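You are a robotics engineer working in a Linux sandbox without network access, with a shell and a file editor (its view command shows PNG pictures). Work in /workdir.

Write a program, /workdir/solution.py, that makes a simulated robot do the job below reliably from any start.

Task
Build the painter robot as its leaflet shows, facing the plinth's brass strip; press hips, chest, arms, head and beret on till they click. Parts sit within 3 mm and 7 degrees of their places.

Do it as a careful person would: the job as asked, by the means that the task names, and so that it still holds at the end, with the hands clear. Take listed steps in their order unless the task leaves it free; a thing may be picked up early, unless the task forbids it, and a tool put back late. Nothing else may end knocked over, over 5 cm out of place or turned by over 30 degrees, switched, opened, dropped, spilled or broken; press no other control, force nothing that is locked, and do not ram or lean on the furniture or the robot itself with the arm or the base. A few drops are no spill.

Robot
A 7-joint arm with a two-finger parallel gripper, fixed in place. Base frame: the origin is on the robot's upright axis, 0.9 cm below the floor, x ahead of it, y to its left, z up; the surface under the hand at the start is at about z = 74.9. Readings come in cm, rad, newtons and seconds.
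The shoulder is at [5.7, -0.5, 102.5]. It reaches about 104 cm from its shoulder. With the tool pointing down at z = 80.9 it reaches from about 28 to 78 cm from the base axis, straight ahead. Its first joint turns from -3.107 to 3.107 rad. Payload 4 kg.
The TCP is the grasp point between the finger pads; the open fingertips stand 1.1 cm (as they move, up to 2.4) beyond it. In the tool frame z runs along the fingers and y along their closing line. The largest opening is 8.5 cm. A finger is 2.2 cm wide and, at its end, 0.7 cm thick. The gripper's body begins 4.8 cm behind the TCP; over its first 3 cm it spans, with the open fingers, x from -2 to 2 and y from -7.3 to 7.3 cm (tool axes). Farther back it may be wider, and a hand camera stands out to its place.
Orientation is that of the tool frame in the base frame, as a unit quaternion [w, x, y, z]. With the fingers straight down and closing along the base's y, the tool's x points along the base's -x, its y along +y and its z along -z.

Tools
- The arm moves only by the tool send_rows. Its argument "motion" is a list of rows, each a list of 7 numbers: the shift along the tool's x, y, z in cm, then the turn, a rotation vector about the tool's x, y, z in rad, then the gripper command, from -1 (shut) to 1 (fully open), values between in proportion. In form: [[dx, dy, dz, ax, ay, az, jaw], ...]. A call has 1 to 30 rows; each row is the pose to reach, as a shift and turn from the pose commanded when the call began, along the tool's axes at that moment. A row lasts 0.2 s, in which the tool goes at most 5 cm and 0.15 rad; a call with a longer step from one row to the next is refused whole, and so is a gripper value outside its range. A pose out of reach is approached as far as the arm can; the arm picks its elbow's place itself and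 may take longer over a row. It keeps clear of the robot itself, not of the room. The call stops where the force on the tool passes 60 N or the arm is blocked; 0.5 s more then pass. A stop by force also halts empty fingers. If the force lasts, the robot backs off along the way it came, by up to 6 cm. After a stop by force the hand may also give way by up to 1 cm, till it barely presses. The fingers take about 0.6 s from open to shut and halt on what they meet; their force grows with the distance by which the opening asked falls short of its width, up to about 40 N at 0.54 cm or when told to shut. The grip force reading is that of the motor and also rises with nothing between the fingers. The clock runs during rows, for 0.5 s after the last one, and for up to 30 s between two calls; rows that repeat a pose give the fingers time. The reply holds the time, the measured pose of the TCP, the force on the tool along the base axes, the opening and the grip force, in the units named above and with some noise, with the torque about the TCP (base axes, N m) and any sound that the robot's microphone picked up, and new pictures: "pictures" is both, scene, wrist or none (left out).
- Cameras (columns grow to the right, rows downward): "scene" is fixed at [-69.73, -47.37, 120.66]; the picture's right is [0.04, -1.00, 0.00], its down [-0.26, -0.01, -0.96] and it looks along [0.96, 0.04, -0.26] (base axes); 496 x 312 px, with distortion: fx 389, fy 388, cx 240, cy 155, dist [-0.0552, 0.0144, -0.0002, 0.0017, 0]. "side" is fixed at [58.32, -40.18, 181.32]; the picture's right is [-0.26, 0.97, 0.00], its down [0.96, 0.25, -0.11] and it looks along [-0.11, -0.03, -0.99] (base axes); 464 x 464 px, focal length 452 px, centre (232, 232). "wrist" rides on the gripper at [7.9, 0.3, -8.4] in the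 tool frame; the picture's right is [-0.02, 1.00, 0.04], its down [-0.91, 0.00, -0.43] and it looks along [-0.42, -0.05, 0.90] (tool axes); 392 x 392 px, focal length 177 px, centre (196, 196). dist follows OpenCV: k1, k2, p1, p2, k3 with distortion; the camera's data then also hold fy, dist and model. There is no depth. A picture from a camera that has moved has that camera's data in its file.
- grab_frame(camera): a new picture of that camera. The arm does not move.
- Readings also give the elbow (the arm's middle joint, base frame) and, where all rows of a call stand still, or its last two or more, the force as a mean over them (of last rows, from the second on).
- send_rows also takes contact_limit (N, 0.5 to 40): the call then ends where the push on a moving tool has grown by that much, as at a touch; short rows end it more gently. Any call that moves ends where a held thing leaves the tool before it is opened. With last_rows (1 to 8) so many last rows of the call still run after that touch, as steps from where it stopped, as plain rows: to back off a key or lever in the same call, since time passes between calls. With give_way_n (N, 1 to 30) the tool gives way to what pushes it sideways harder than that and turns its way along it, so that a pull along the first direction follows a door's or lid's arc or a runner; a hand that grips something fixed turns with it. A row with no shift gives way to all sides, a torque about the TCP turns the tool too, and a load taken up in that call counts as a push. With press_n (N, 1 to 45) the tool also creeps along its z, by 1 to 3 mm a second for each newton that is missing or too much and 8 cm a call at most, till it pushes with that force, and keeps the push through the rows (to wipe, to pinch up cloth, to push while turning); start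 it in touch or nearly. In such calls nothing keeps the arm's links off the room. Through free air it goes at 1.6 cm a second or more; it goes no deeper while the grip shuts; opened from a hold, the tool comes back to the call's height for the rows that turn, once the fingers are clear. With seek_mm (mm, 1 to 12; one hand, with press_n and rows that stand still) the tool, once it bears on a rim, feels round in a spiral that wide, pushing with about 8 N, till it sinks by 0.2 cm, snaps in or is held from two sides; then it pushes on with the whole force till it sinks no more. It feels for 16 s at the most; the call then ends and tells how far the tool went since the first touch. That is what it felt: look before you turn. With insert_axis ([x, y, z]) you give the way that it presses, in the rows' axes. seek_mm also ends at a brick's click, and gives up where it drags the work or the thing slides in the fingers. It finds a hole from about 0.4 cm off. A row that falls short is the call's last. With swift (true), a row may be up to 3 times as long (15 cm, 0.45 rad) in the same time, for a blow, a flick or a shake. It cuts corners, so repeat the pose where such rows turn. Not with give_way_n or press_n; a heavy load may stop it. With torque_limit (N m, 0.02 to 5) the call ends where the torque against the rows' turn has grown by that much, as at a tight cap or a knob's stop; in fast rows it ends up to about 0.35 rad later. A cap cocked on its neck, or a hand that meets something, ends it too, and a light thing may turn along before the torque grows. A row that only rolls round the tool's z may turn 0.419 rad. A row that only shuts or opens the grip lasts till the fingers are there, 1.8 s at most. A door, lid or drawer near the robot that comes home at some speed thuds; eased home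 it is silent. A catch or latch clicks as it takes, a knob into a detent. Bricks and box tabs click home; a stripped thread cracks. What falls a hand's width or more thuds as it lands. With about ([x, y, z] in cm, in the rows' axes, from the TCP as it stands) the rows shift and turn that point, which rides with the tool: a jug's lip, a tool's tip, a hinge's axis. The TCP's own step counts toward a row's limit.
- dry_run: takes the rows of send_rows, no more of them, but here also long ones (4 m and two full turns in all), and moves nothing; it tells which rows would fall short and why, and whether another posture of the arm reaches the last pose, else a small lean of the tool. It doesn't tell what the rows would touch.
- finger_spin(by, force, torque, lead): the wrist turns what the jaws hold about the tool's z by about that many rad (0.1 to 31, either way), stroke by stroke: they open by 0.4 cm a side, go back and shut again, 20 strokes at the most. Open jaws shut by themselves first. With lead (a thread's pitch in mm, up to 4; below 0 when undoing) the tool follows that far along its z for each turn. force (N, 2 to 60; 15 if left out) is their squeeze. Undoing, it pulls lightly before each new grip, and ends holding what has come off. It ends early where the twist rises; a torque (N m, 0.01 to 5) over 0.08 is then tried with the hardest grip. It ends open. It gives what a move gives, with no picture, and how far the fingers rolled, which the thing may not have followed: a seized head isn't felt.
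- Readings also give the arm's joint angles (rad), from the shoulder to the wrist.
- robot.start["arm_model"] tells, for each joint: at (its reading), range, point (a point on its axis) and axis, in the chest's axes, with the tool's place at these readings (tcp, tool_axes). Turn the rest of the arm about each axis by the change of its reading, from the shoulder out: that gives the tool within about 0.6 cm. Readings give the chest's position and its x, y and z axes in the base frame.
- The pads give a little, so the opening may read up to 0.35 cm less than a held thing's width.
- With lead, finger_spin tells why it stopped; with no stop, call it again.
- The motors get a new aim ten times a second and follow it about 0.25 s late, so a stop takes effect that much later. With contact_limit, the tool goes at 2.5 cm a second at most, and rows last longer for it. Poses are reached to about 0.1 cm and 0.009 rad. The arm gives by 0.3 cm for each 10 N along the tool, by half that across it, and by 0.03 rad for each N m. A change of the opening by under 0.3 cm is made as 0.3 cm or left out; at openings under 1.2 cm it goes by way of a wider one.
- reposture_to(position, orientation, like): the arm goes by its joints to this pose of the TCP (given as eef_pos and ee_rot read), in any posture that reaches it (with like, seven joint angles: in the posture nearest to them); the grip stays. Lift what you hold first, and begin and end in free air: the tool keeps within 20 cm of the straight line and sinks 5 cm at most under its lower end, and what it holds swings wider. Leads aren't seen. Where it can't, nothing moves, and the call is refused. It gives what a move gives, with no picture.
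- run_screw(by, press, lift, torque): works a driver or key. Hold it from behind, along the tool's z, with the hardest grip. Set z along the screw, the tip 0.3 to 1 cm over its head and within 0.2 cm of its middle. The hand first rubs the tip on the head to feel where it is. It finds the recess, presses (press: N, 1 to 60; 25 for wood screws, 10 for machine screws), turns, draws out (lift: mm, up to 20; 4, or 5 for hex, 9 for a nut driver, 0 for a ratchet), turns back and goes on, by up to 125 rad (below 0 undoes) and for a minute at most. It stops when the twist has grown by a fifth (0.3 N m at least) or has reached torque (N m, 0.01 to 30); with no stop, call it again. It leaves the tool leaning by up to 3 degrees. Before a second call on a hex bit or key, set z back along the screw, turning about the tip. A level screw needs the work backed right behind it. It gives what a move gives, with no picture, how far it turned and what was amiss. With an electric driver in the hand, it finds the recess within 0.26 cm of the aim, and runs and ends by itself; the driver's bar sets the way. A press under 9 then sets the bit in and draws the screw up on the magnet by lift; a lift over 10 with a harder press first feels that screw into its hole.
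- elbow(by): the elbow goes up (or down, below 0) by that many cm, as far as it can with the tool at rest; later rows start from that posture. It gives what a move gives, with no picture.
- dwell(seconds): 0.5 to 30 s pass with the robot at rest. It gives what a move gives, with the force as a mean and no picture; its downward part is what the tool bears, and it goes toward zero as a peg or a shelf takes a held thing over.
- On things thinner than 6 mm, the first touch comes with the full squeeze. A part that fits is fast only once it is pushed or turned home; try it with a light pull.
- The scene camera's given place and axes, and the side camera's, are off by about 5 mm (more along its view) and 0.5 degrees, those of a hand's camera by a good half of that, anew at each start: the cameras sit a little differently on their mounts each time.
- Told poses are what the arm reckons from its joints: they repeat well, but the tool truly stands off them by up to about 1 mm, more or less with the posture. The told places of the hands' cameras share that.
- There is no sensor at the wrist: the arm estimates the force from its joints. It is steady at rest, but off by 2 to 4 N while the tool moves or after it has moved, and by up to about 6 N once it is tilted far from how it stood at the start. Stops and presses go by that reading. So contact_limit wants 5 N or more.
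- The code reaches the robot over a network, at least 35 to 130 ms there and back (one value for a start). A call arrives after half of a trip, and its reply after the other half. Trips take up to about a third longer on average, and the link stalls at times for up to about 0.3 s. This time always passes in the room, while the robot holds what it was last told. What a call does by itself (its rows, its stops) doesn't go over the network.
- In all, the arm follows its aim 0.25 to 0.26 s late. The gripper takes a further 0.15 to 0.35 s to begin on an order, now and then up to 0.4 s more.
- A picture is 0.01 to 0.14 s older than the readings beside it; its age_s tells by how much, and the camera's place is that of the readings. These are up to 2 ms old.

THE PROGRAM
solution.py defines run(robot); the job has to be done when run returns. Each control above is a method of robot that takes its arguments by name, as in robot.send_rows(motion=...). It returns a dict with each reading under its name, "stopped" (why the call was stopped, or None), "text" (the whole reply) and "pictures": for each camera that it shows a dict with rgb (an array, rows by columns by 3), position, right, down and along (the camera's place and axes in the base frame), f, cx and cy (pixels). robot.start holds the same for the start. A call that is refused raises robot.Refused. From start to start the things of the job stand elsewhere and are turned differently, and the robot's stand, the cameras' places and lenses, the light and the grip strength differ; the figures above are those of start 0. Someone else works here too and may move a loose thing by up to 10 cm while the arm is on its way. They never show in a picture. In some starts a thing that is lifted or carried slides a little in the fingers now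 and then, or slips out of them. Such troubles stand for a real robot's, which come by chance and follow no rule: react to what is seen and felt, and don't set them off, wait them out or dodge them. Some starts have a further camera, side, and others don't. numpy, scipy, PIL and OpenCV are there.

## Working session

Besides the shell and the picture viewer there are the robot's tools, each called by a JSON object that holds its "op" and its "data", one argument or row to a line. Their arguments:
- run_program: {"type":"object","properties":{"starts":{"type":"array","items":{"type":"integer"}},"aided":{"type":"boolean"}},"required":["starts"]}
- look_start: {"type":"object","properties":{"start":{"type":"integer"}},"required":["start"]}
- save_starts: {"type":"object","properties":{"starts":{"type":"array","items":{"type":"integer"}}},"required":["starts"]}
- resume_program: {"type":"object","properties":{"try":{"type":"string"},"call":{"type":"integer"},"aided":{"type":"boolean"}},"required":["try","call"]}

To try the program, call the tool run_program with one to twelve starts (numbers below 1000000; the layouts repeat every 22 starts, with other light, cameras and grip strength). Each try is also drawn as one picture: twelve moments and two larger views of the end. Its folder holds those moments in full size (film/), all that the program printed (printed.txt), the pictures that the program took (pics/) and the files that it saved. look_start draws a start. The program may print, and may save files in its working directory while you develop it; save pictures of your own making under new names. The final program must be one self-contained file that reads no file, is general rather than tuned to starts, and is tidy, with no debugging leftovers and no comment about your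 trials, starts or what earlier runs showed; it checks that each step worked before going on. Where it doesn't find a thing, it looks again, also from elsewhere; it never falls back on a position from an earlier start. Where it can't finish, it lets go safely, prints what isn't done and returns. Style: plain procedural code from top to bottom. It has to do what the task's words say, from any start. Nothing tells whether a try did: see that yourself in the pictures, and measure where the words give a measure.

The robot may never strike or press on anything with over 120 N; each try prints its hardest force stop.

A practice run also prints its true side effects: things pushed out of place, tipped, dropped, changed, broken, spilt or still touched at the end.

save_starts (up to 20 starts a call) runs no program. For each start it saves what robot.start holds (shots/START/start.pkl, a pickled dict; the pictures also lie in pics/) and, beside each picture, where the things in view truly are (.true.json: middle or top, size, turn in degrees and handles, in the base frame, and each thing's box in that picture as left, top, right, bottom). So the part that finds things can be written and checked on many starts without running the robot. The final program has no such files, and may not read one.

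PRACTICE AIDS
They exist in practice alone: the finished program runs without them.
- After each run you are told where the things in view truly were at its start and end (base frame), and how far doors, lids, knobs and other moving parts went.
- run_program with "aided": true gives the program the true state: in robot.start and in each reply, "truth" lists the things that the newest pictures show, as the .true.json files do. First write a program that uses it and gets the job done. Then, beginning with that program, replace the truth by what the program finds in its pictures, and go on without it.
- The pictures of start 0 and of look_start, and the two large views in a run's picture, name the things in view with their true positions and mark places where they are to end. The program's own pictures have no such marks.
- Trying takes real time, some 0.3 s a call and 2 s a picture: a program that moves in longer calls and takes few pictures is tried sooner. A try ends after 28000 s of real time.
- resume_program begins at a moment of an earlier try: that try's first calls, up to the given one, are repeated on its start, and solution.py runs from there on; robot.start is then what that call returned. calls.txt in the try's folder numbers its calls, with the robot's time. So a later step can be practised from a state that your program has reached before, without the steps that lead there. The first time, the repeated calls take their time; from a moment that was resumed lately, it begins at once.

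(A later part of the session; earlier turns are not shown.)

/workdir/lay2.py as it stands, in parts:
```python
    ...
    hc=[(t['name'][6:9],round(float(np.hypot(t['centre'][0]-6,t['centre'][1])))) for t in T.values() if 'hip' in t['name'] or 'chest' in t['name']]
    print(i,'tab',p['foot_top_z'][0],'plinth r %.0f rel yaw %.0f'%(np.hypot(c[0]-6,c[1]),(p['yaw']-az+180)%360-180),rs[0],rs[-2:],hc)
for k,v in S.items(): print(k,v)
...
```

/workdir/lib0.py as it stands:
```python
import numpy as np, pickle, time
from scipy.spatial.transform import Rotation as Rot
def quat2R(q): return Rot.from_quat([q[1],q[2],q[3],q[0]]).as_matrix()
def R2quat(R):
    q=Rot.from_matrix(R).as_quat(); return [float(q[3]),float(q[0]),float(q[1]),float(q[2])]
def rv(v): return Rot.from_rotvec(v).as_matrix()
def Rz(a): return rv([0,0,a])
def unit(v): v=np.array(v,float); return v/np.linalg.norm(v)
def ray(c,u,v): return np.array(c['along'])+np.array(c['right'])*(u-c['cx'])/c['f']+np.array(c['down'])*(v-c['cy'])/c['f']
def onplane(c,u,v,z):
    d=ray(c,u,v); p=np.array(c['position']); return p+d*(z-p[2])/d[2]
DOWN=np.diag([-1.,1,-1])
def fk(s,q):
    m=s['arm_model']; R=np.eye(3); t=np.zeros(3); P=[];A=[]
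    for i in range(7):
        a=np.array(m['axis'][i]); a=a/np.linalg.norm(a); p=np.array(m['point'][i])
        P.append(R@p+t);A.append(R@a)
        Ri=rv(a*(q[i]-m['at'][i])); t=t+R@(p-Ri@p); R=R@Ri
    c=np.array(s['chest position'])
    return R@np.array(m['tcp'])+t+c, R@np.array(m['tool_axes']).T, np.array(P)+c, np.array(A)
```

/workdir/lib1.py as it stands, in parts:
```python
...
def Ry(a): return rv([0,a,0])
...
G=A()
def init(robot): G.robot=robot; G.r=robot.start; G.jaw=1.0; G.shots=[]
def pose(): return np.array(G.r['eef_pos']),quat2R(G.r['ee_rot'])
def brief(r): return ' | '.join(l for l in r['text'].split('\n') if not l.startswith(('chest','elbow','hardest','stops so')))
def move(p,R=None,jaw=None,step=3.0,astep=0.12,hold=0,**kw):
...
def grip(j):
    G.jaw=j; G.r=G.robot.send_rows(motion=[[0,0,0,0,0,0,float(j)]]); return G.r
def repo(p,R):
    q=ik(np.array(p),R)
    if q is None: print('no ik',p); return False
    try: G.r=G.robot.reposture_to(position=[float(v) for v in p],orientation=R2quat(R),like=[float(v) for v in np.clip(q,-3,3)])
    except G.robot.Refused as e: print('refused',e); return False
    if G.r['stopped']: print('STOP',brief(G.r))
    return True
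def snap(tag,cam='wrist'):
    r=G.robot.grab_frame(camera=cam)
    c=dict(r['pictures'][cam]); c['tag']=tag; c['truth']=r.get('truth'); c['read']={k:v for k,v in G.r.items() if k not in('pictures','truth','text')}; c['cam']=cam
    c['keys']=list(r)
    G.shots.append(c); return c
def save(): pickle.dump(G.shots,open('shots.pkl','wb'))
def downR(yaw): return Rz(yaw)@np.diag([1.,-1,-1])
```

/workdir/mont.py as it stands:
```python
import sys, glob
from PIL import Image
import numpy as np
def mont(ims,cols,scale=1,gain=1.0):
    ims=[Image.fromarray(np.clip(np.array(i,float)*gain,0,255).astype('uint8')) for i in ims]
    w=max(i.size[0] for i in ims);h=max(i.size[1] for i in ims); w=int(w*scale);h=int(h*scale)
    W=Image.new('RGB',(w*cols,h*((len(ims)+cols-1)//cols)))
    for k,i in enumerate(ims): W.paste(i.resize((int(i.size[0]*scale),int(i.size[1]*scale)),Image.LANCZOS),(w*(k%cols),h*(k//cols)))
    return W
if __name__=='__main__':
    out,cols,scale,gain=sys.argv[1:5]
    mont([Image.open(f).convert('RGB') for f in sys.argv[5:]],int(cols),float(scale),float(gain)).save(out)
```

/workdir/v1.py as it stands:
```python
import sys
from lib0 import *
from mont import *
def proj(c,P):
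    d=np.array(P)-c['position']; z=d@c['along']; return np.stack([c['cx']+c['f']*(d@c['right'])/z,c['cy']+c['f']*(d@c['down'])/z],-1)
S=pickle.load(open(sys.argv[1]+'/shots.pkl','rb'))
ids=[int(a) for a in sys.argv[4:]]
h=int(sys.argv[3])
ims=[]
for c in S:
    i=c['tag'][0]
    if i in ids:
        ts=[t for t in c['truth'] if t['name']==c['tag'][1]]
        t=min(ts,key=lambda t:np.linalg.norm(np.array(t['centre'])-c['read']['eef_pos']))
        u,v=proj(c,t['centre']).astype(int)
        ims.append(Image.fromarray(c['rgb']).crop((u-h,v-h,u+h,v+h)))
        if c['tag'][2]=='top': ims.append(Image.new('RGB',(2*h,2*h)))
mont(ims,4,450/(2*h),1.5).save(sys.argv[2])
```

View /workdir/pics/a.png

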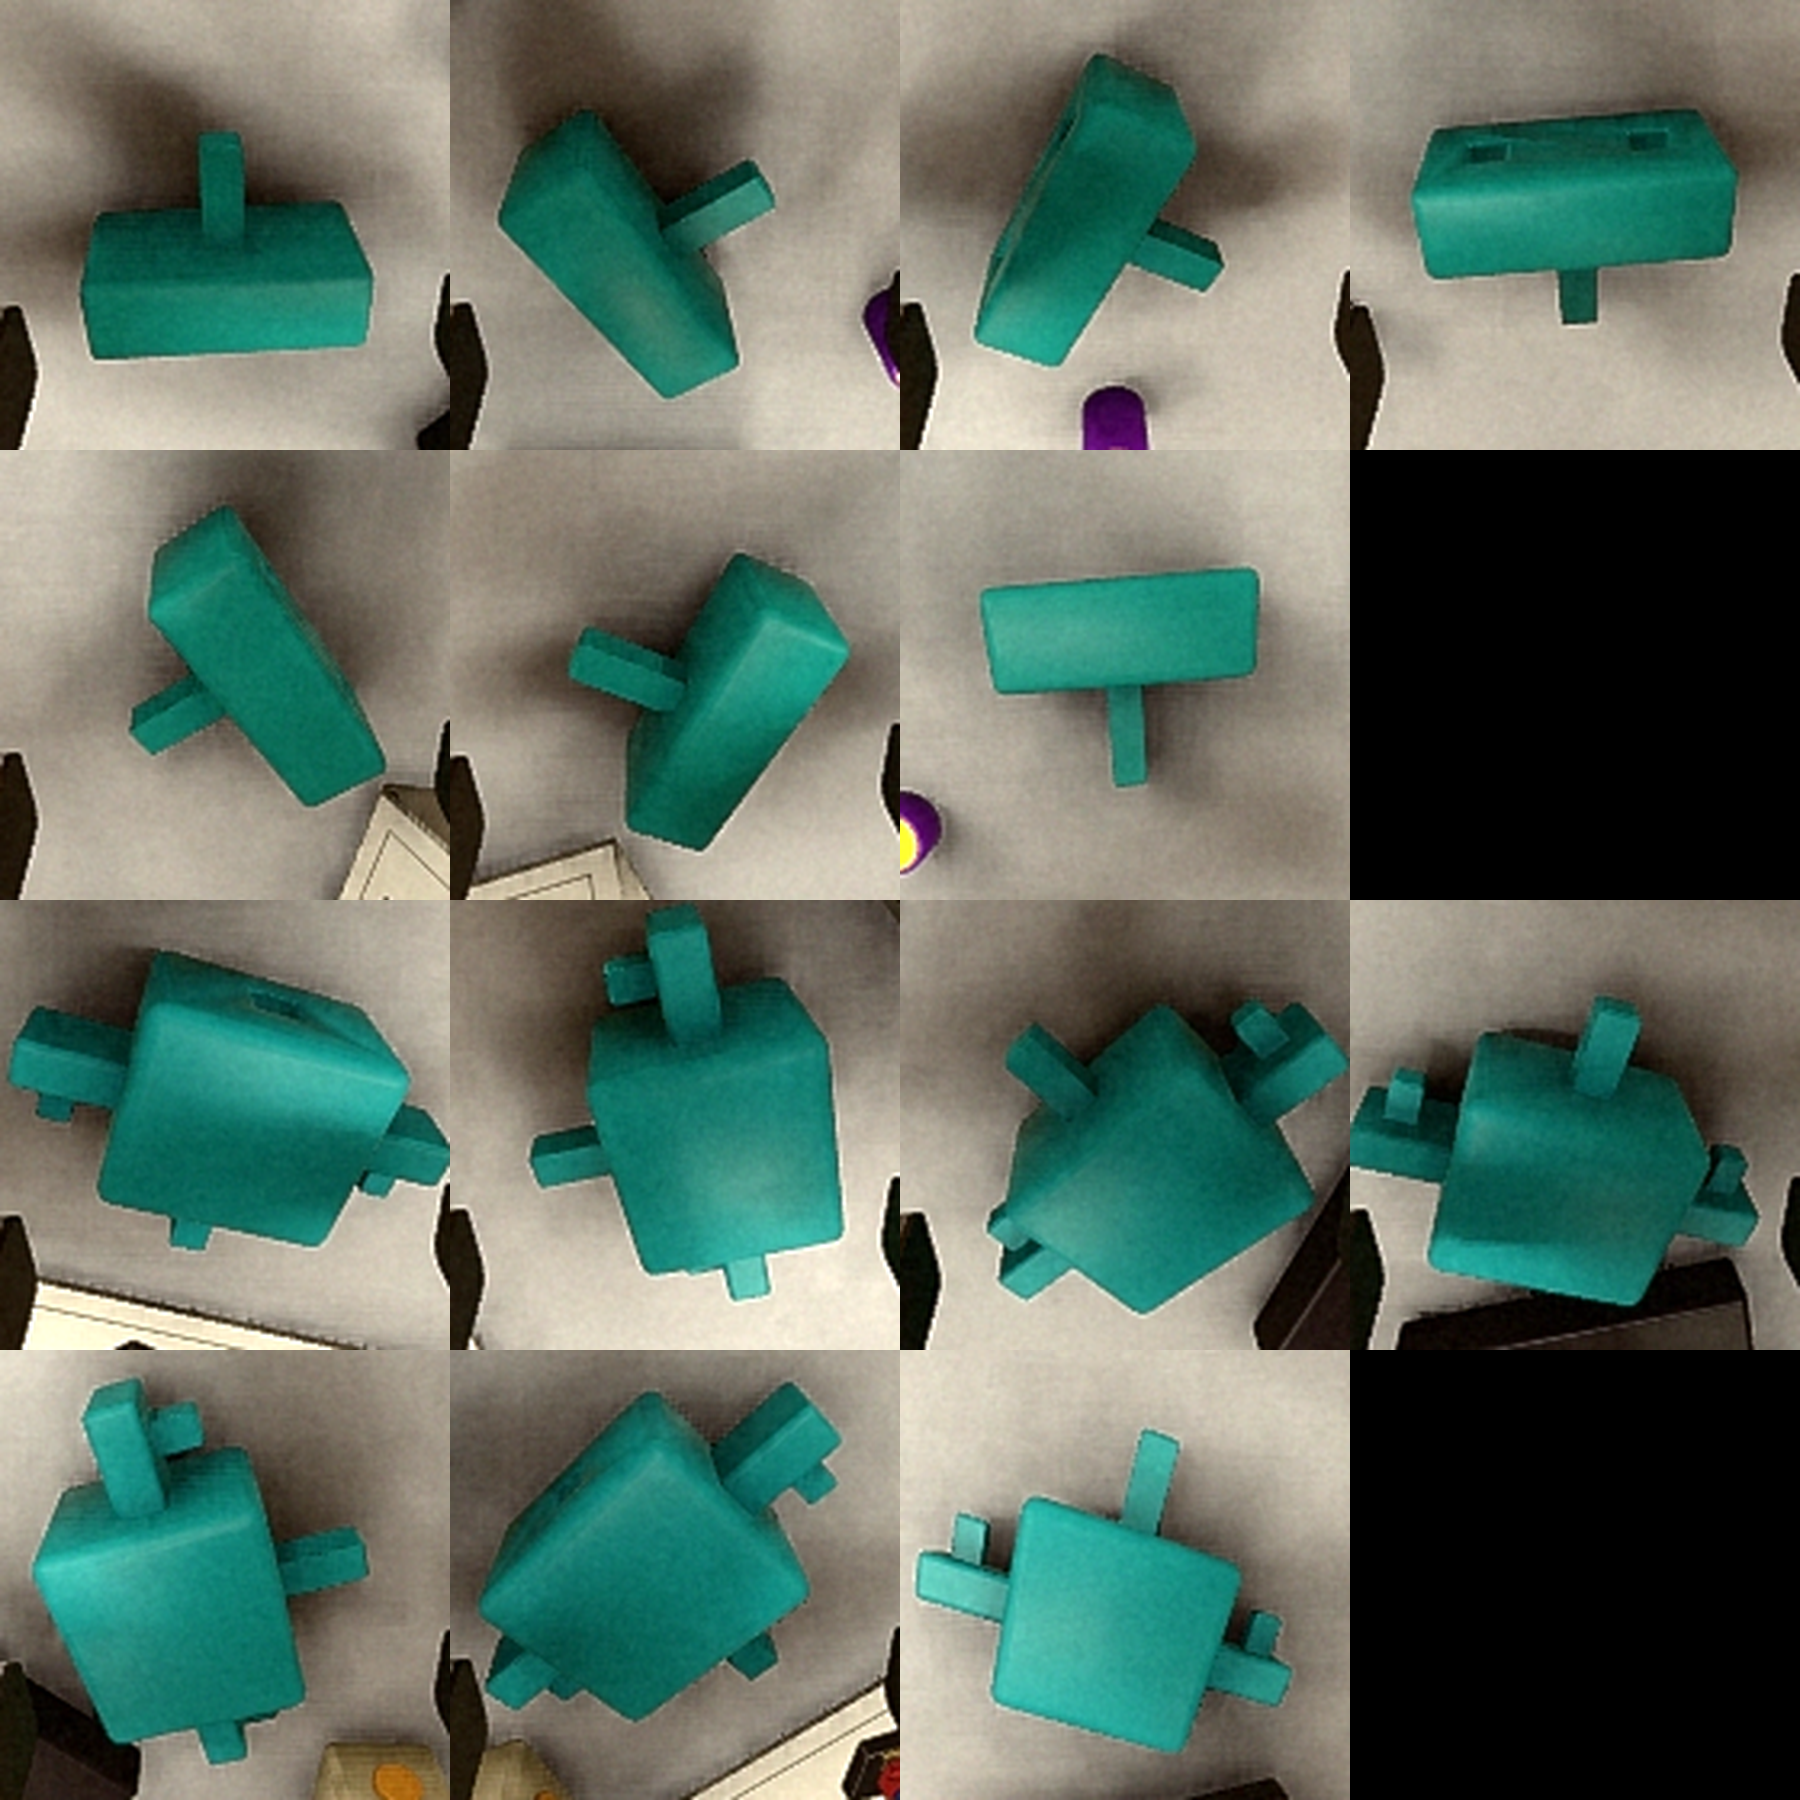

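View /workdir/pics/b.png

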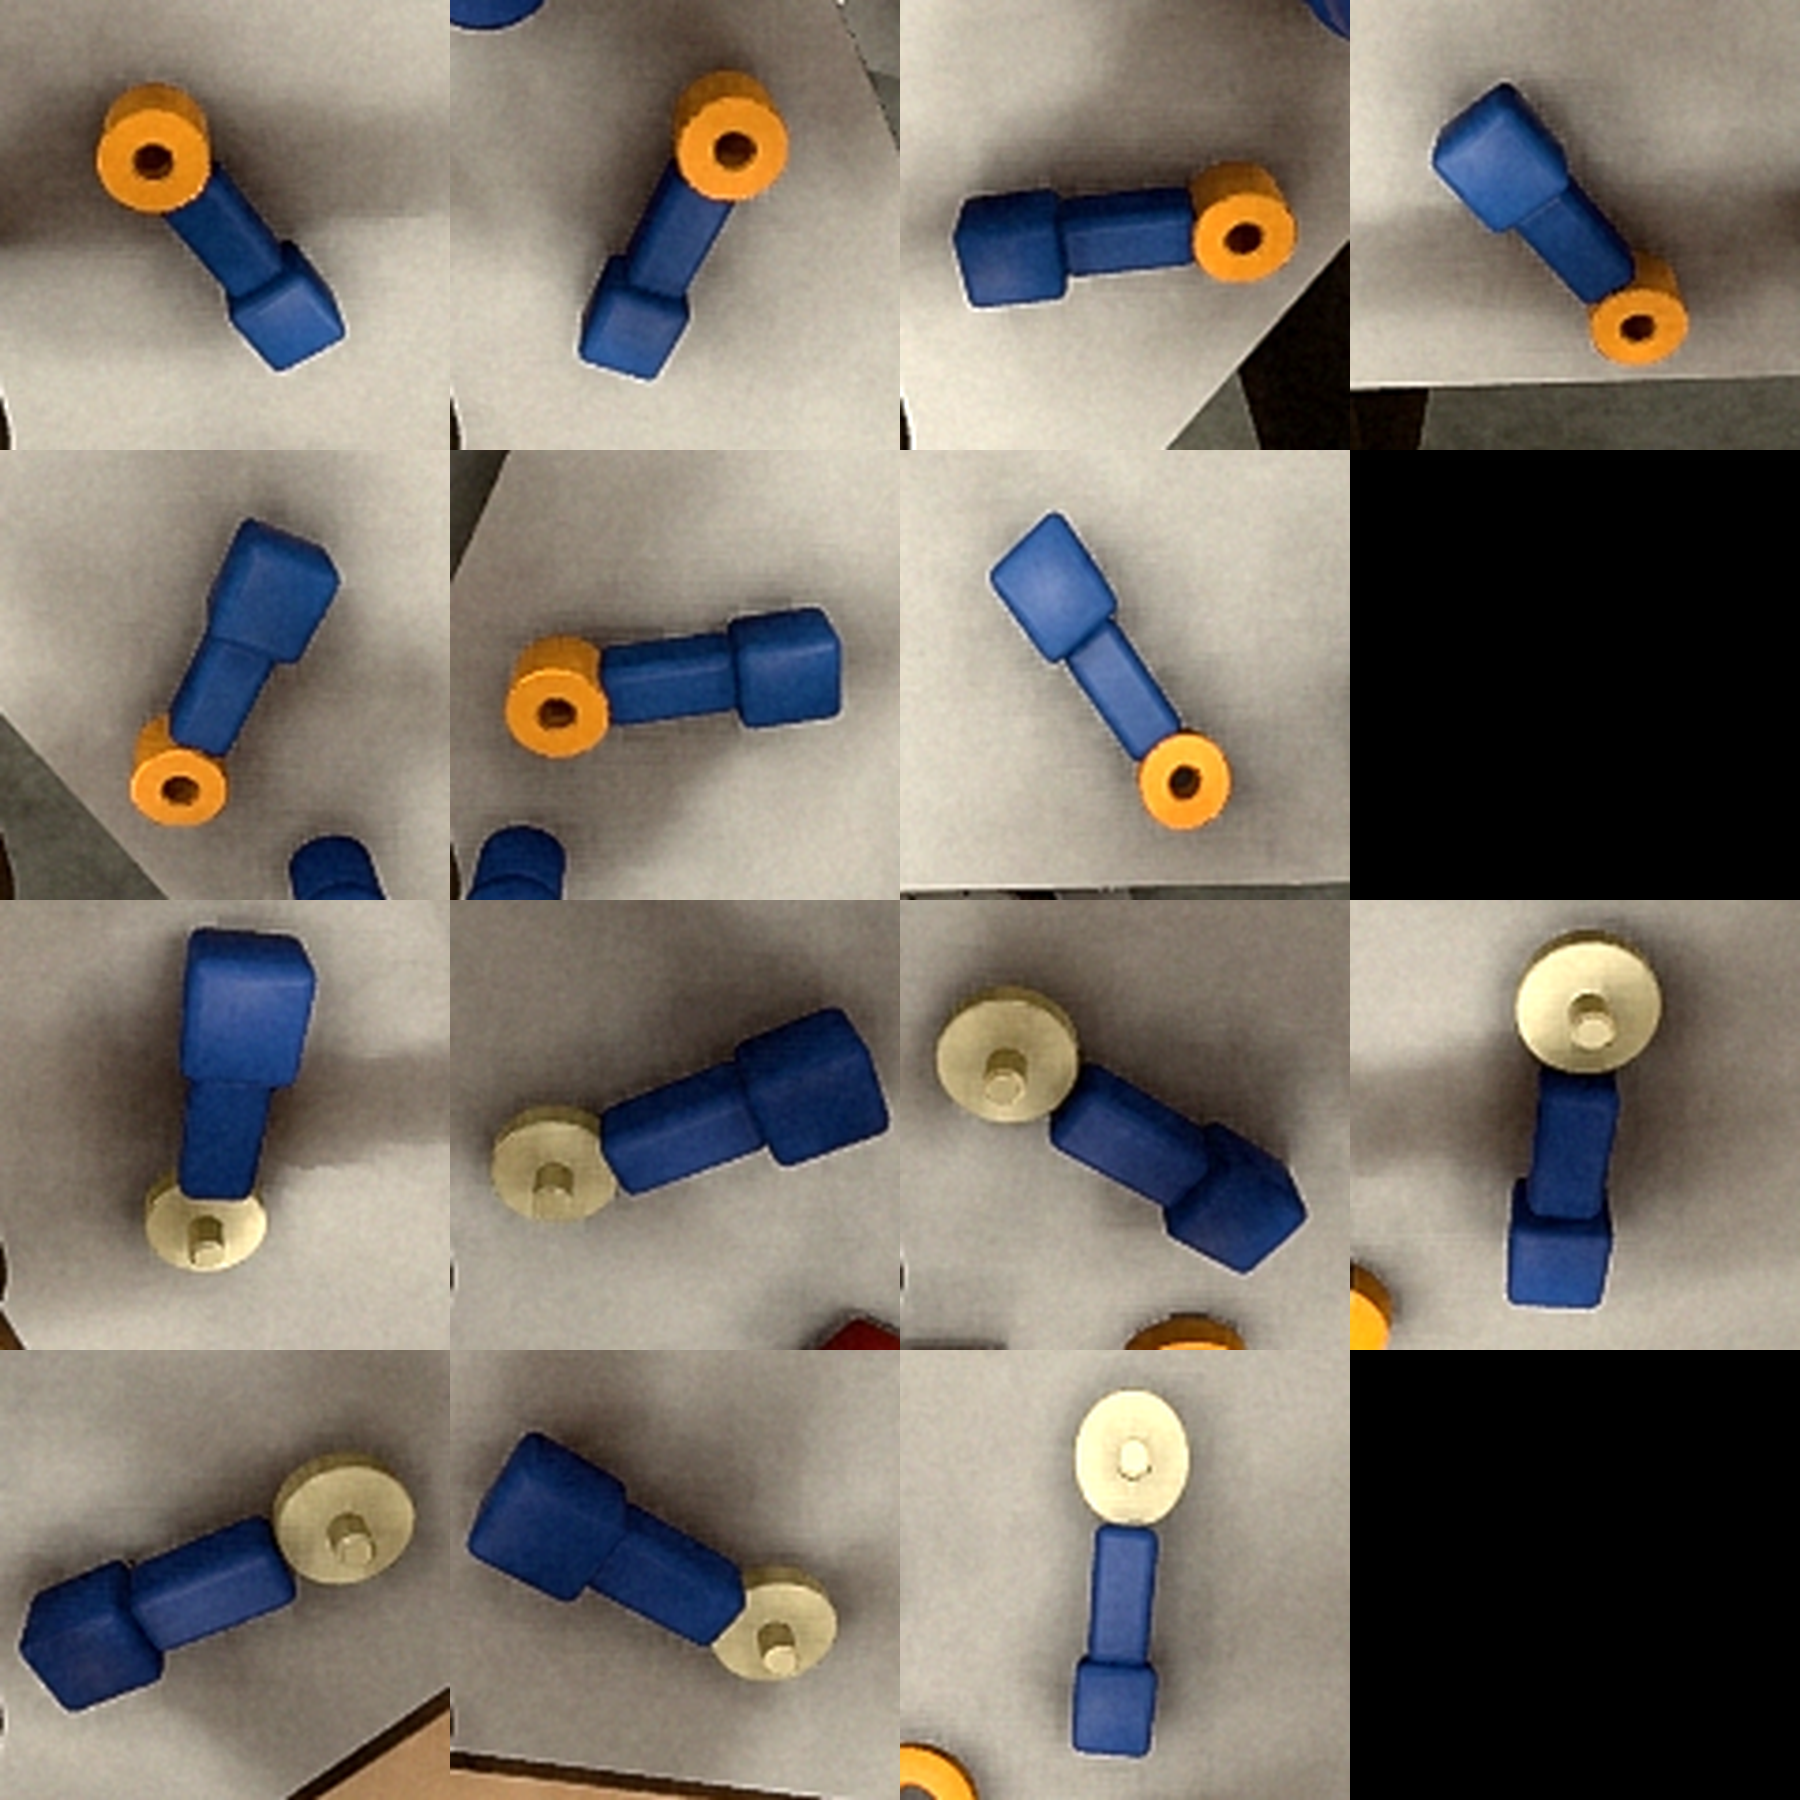

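View /workdir/pics/c.png

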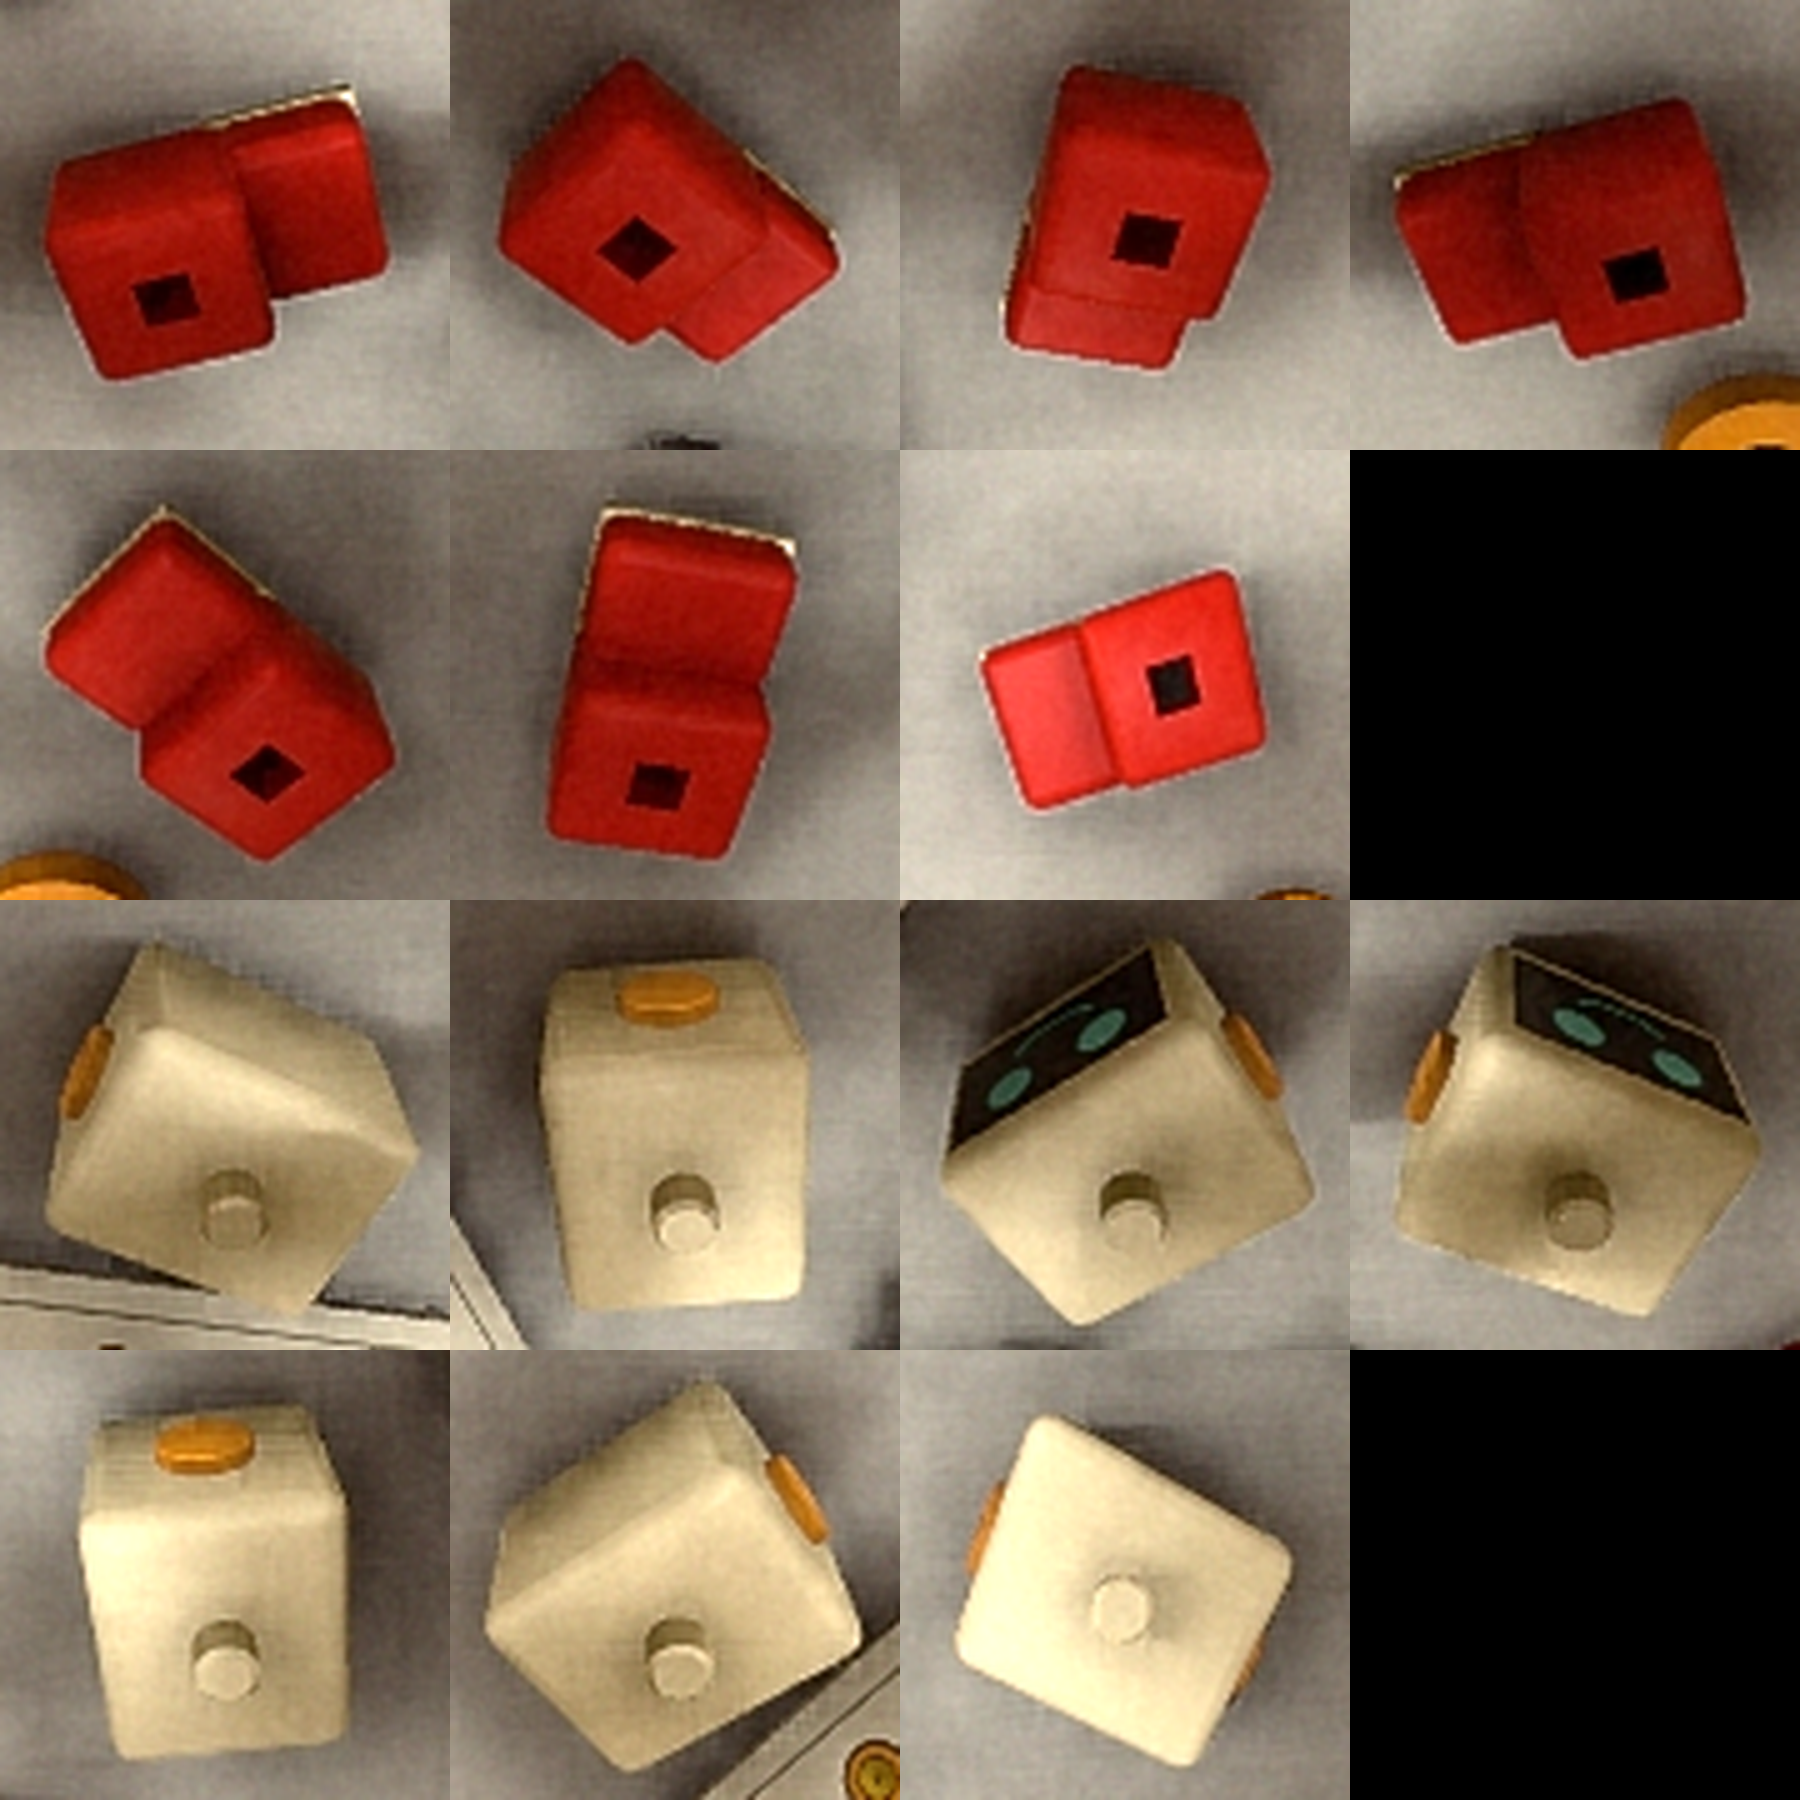

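```bash
cd /workdir; python3 v1.py runs/005_start2 pics/f.png 45 6 14;python3 v1.py runs/005_start2 pics/g.png 90 0 8; python3 - <<'E'
from PIL import Image
for n in 'defg': Image.open(f'/workdir/pics/{n}.png').resize((1200,1200),Image.LANCZOS).save(f'/workdir/pics/{n}.png')
E
```

```text
(no output)
```

View /workdir/pics/d.png

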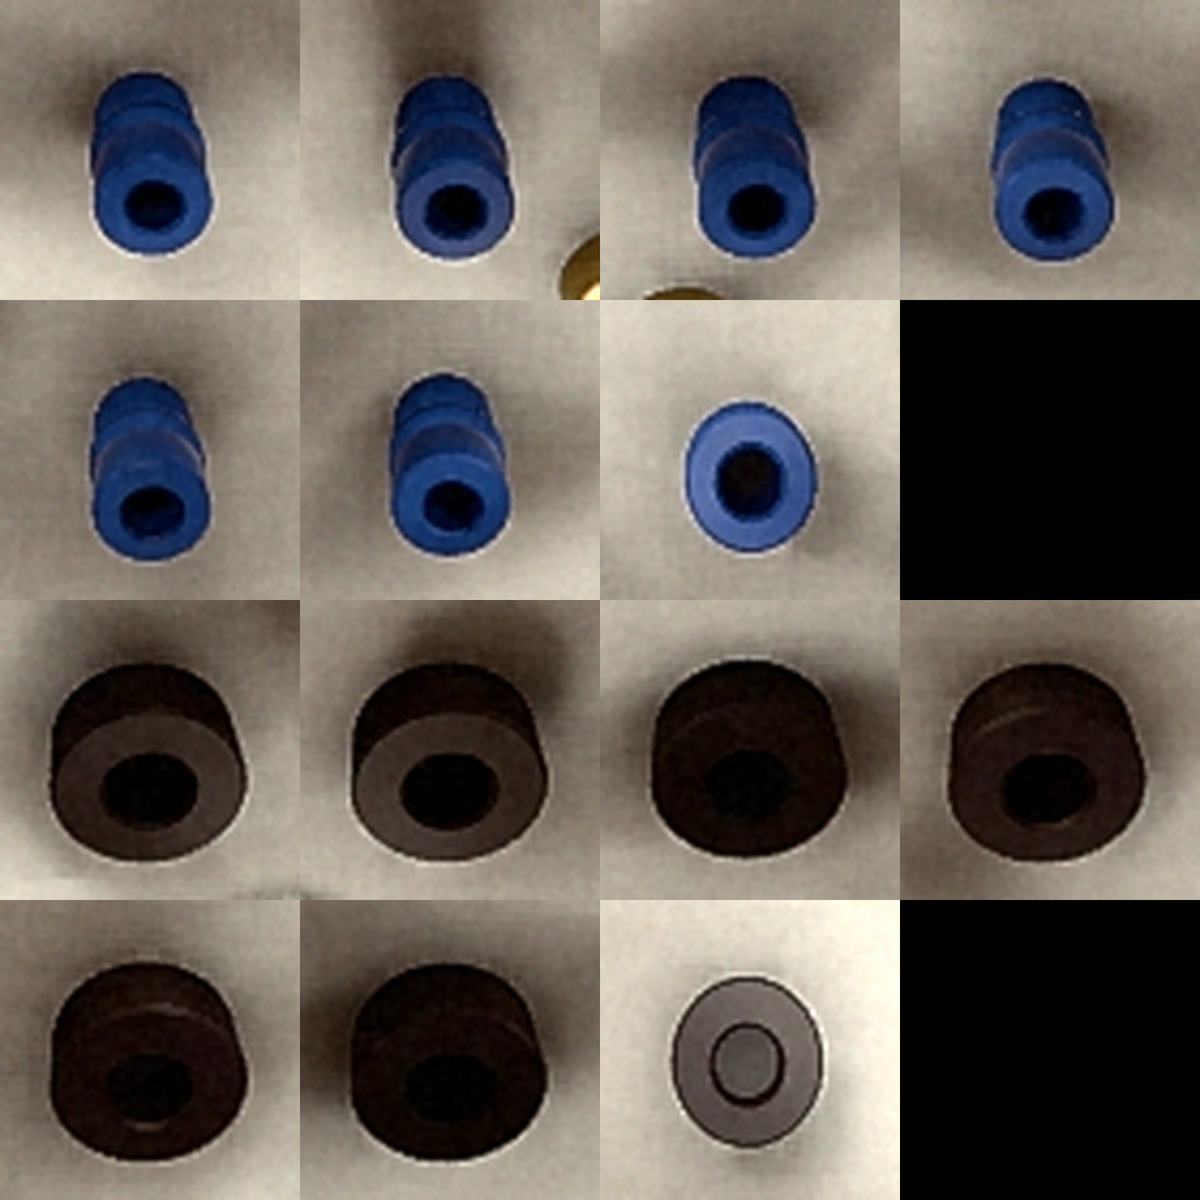

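View /workdir/pics/e.png

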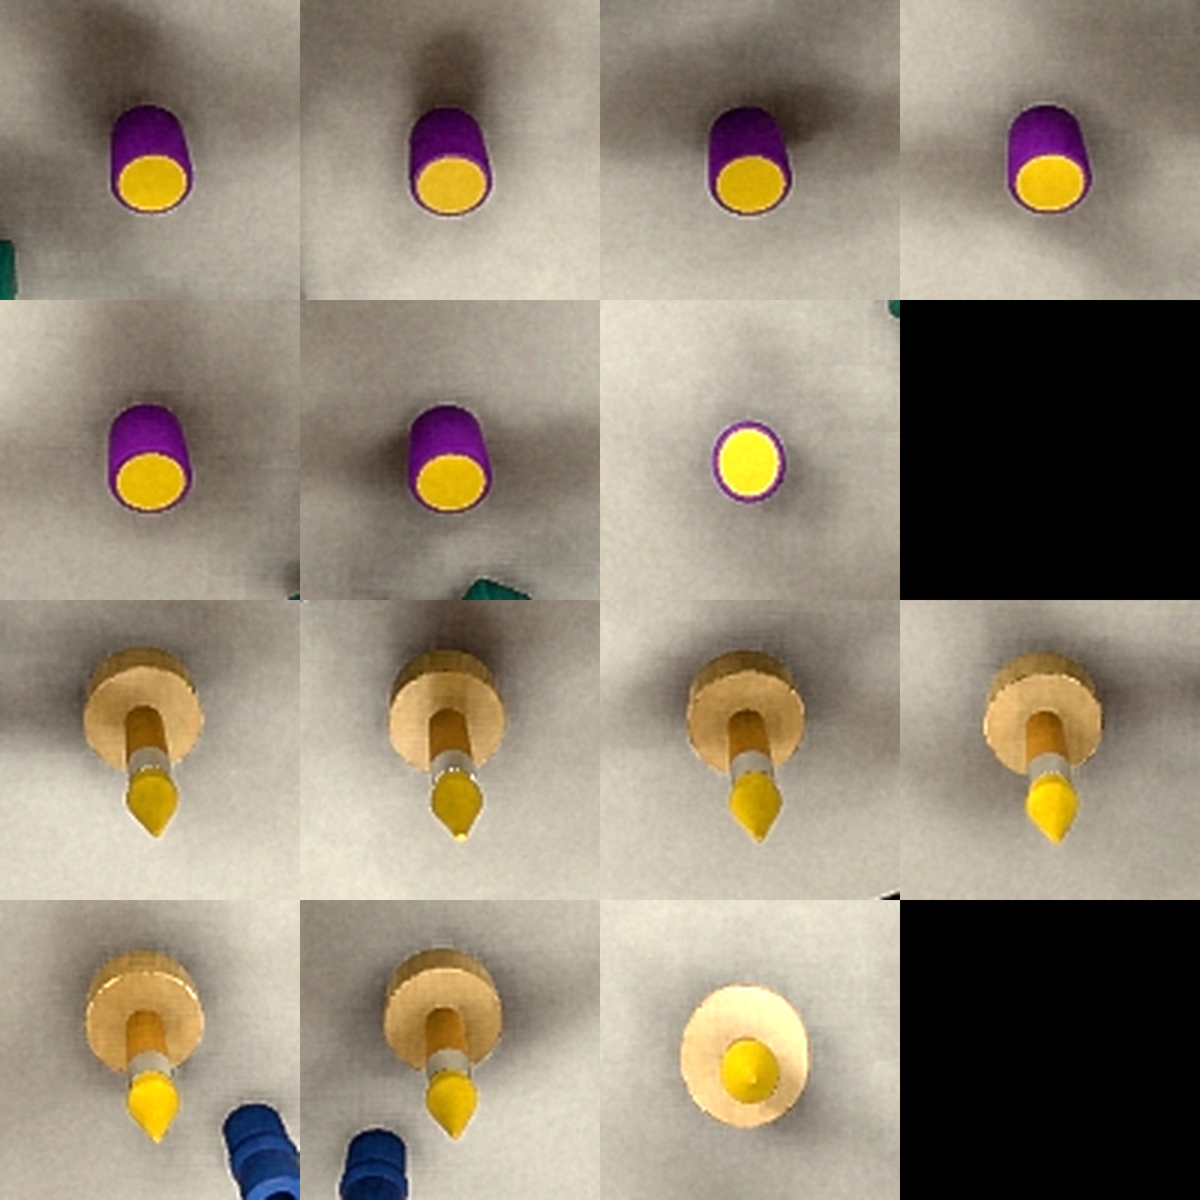

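View /workdir/pics/f.png

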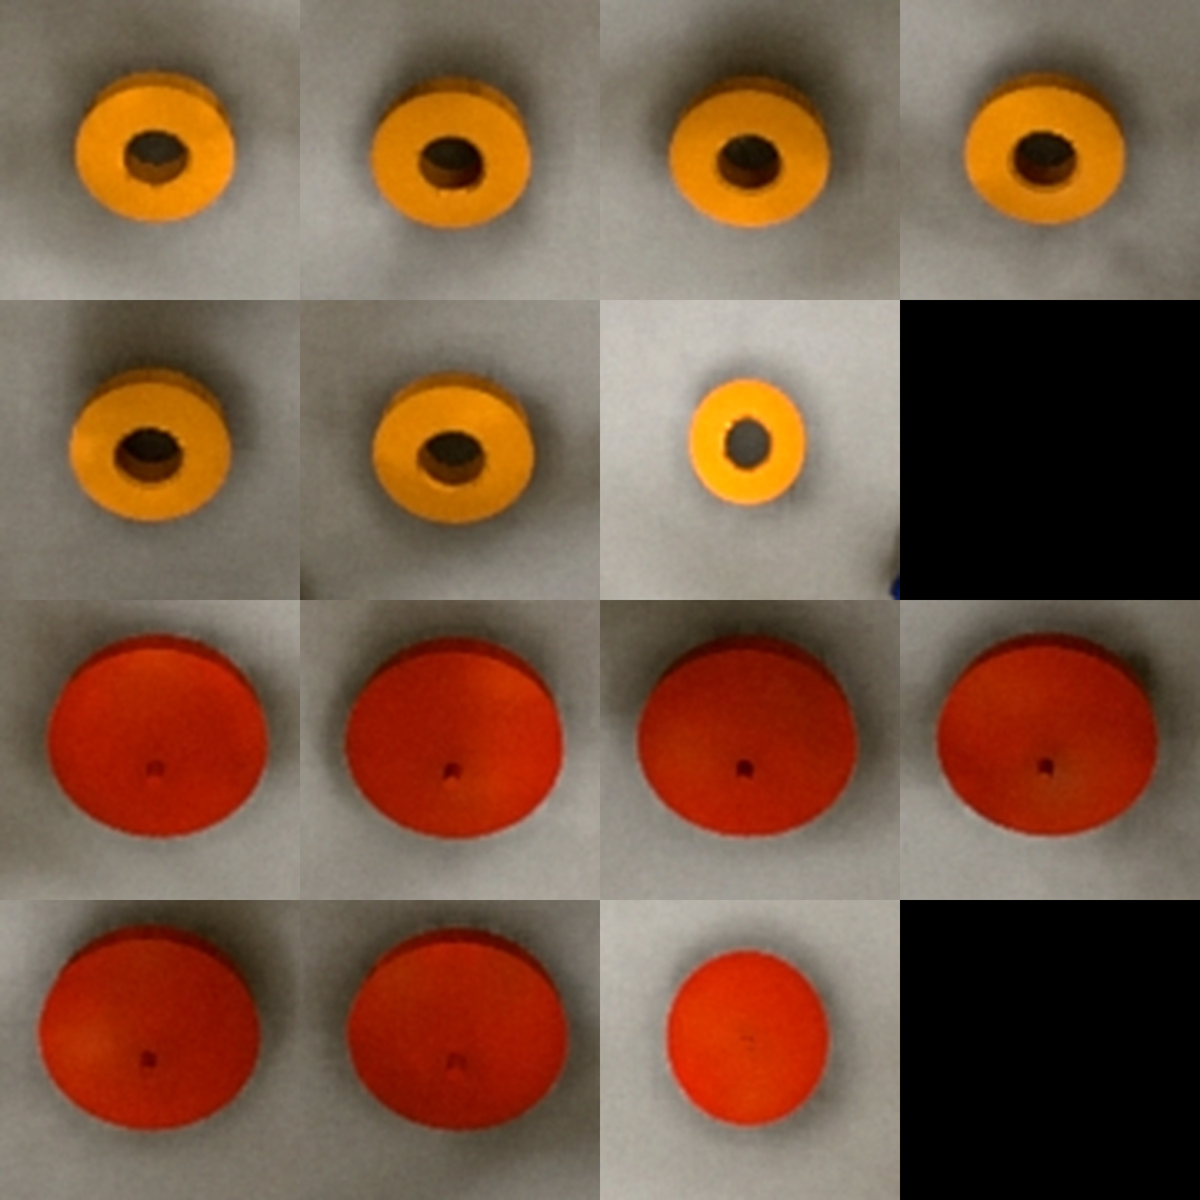

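View /workdir/pics/g.png

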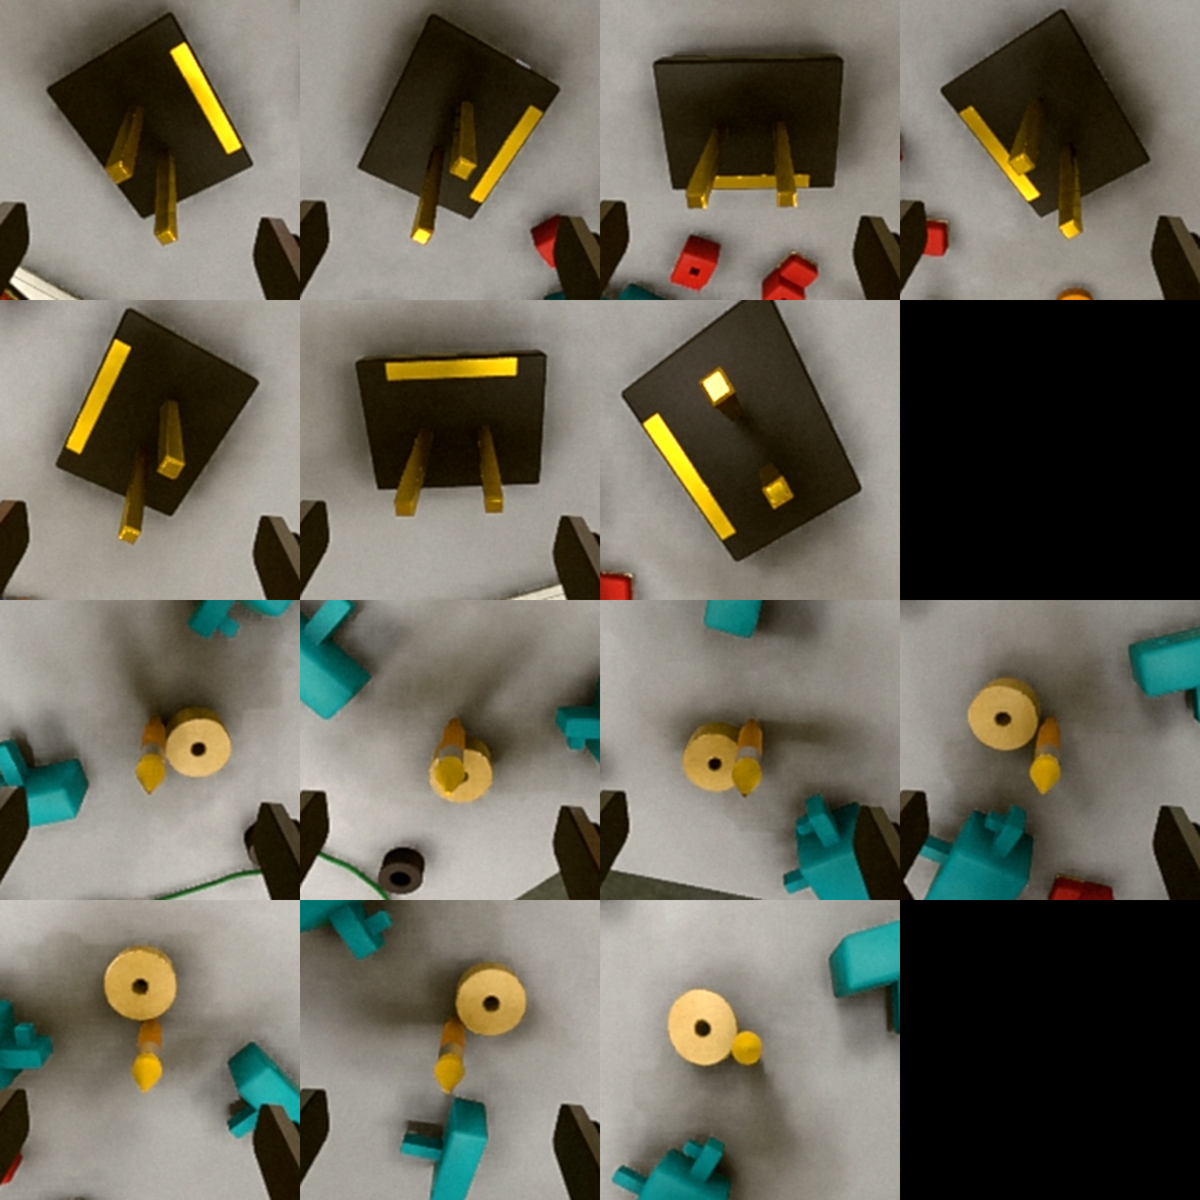

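```bash
cd /workdir; cat > solution.py <<'E'
import sys; sys.path.insert(0,'/workdir')
from lib1 import *
def wrap(a,p=2*np.pi): return (a+p/2)%p-p/2
def run(robot):
    init(robot)
    T=robot.start['truth']; tz=T[0]['foot_top_z'][0]
    sc=robot.start['pictures']['scene']; al=sc['along']; caz=np.arctan2(al[1],al[0])
    # gripper itself
    P=sc['position']+al*38+np.array([0,0,-7])
    p,R=pose(); move([p[0],p[1],104])
    for k,y in enumerate((caz-np.pi/2,caz-np.pi)):
        repo(P,downR(y)) if k==0 else move(P,downR(y),hold=2)
        for j in (1,0.3,-0.3,-1):
            grip(j); move(P,hold=2); snap((-1,'gripper',k,j),'scene'); snap((-1,'gripper',k,j))
    grip(1)
    for i,t in enumerate(T):
        c=np.array(t['centre']); az=np.arctan2(c[1],c[0]-6); n=t['name']
        if 'stand' in n or 'plinth' in n or i in (2,3): continue
        R=downR(az)
        if not repo([c[0]-3*np.cos(az),c[1]-3*np.sin(az),tz+20],R): continue
        tt=[u for u in snap((i,n,'pre'))['truth'] if u['name']==n]; t=min(tt,key=lambda u:np.linalg.norm(np.array(u['centre'])-c)); c=np.array(t['centre'])
        y=np.radians(t['yaw']); g=c.copy(); g[2]=tz+2.75; w=t['size'][0]
        ty=y+np.pi/2
        if 'boot' in n: g+=Rz(y)@[0,0.95,0.5]
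        elif 'arm' in n: g+=Rz(y)@[0,t['size'][1]/2-1.2,0.4]
        elif 'head' in n: g[2]+=1.5; ty=y; w=4
        elif 'hip' in n: w=7
        elif 'chest' in n: g+=Rz(y)@[2,0,1.0]; ty=y; w=7.4
        else: ty=az
        if 'brush' in n: g[2]=tz+5.4
        if 'leg' in n: g[2]+=2
        if 'pot' in n: g[2]+=0.5
        R=downR(az+wrap(ty-az,np.pi))
        j=min(1,(w+1.6)/4.25-1)
        move(g+[0,0,6],R,jaw=j); move(g,R,step=1.5,hold=1); snap((i,n,'open'))
        grip(-1); print(n,brief(G.r)); snap((i,n,'shut'))
        move(g+[0,0,6],R); snap((i,n,'lift'))
        up=np.array([c[0]-4*np.cos(az),c[1]-4*np.sin(az),tz+20]); move(up)
        d=10+max(t['size'])*0.6
        P=sc['position']+al*d+[0,0,1.5]
        repo(P,downR(caz-np.pi/2)); move(P,hold=2); snap((i,n,0),'scene'); snap((i,n,'held'))
        move(P,downR(caz-np.pi),hold=2); snap((i,n,1),'scene')
        R2=downR(caz-np.pi)@Ry(0.95); P=sc['position']+al*(d+1.5)
        move(P,R2,hold=2); snap((i,n,2),'scene')
        R2=downR(caz-np.pi)@Ry(1.5)
        move(P,R2,hold=2); snap((i,n,3),'scene'); print(brief(G.r))
        move(P,downR(caz-np.pi))
        repo(up,R); move(g+[0,0,6],R); snap((i,n,'back')); move(g,R,step=1,contact_limit=8); grip(j); move(g+[0,0,6]); move(up,jaw=1)
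    save()
E
```

```text
(no output)
```

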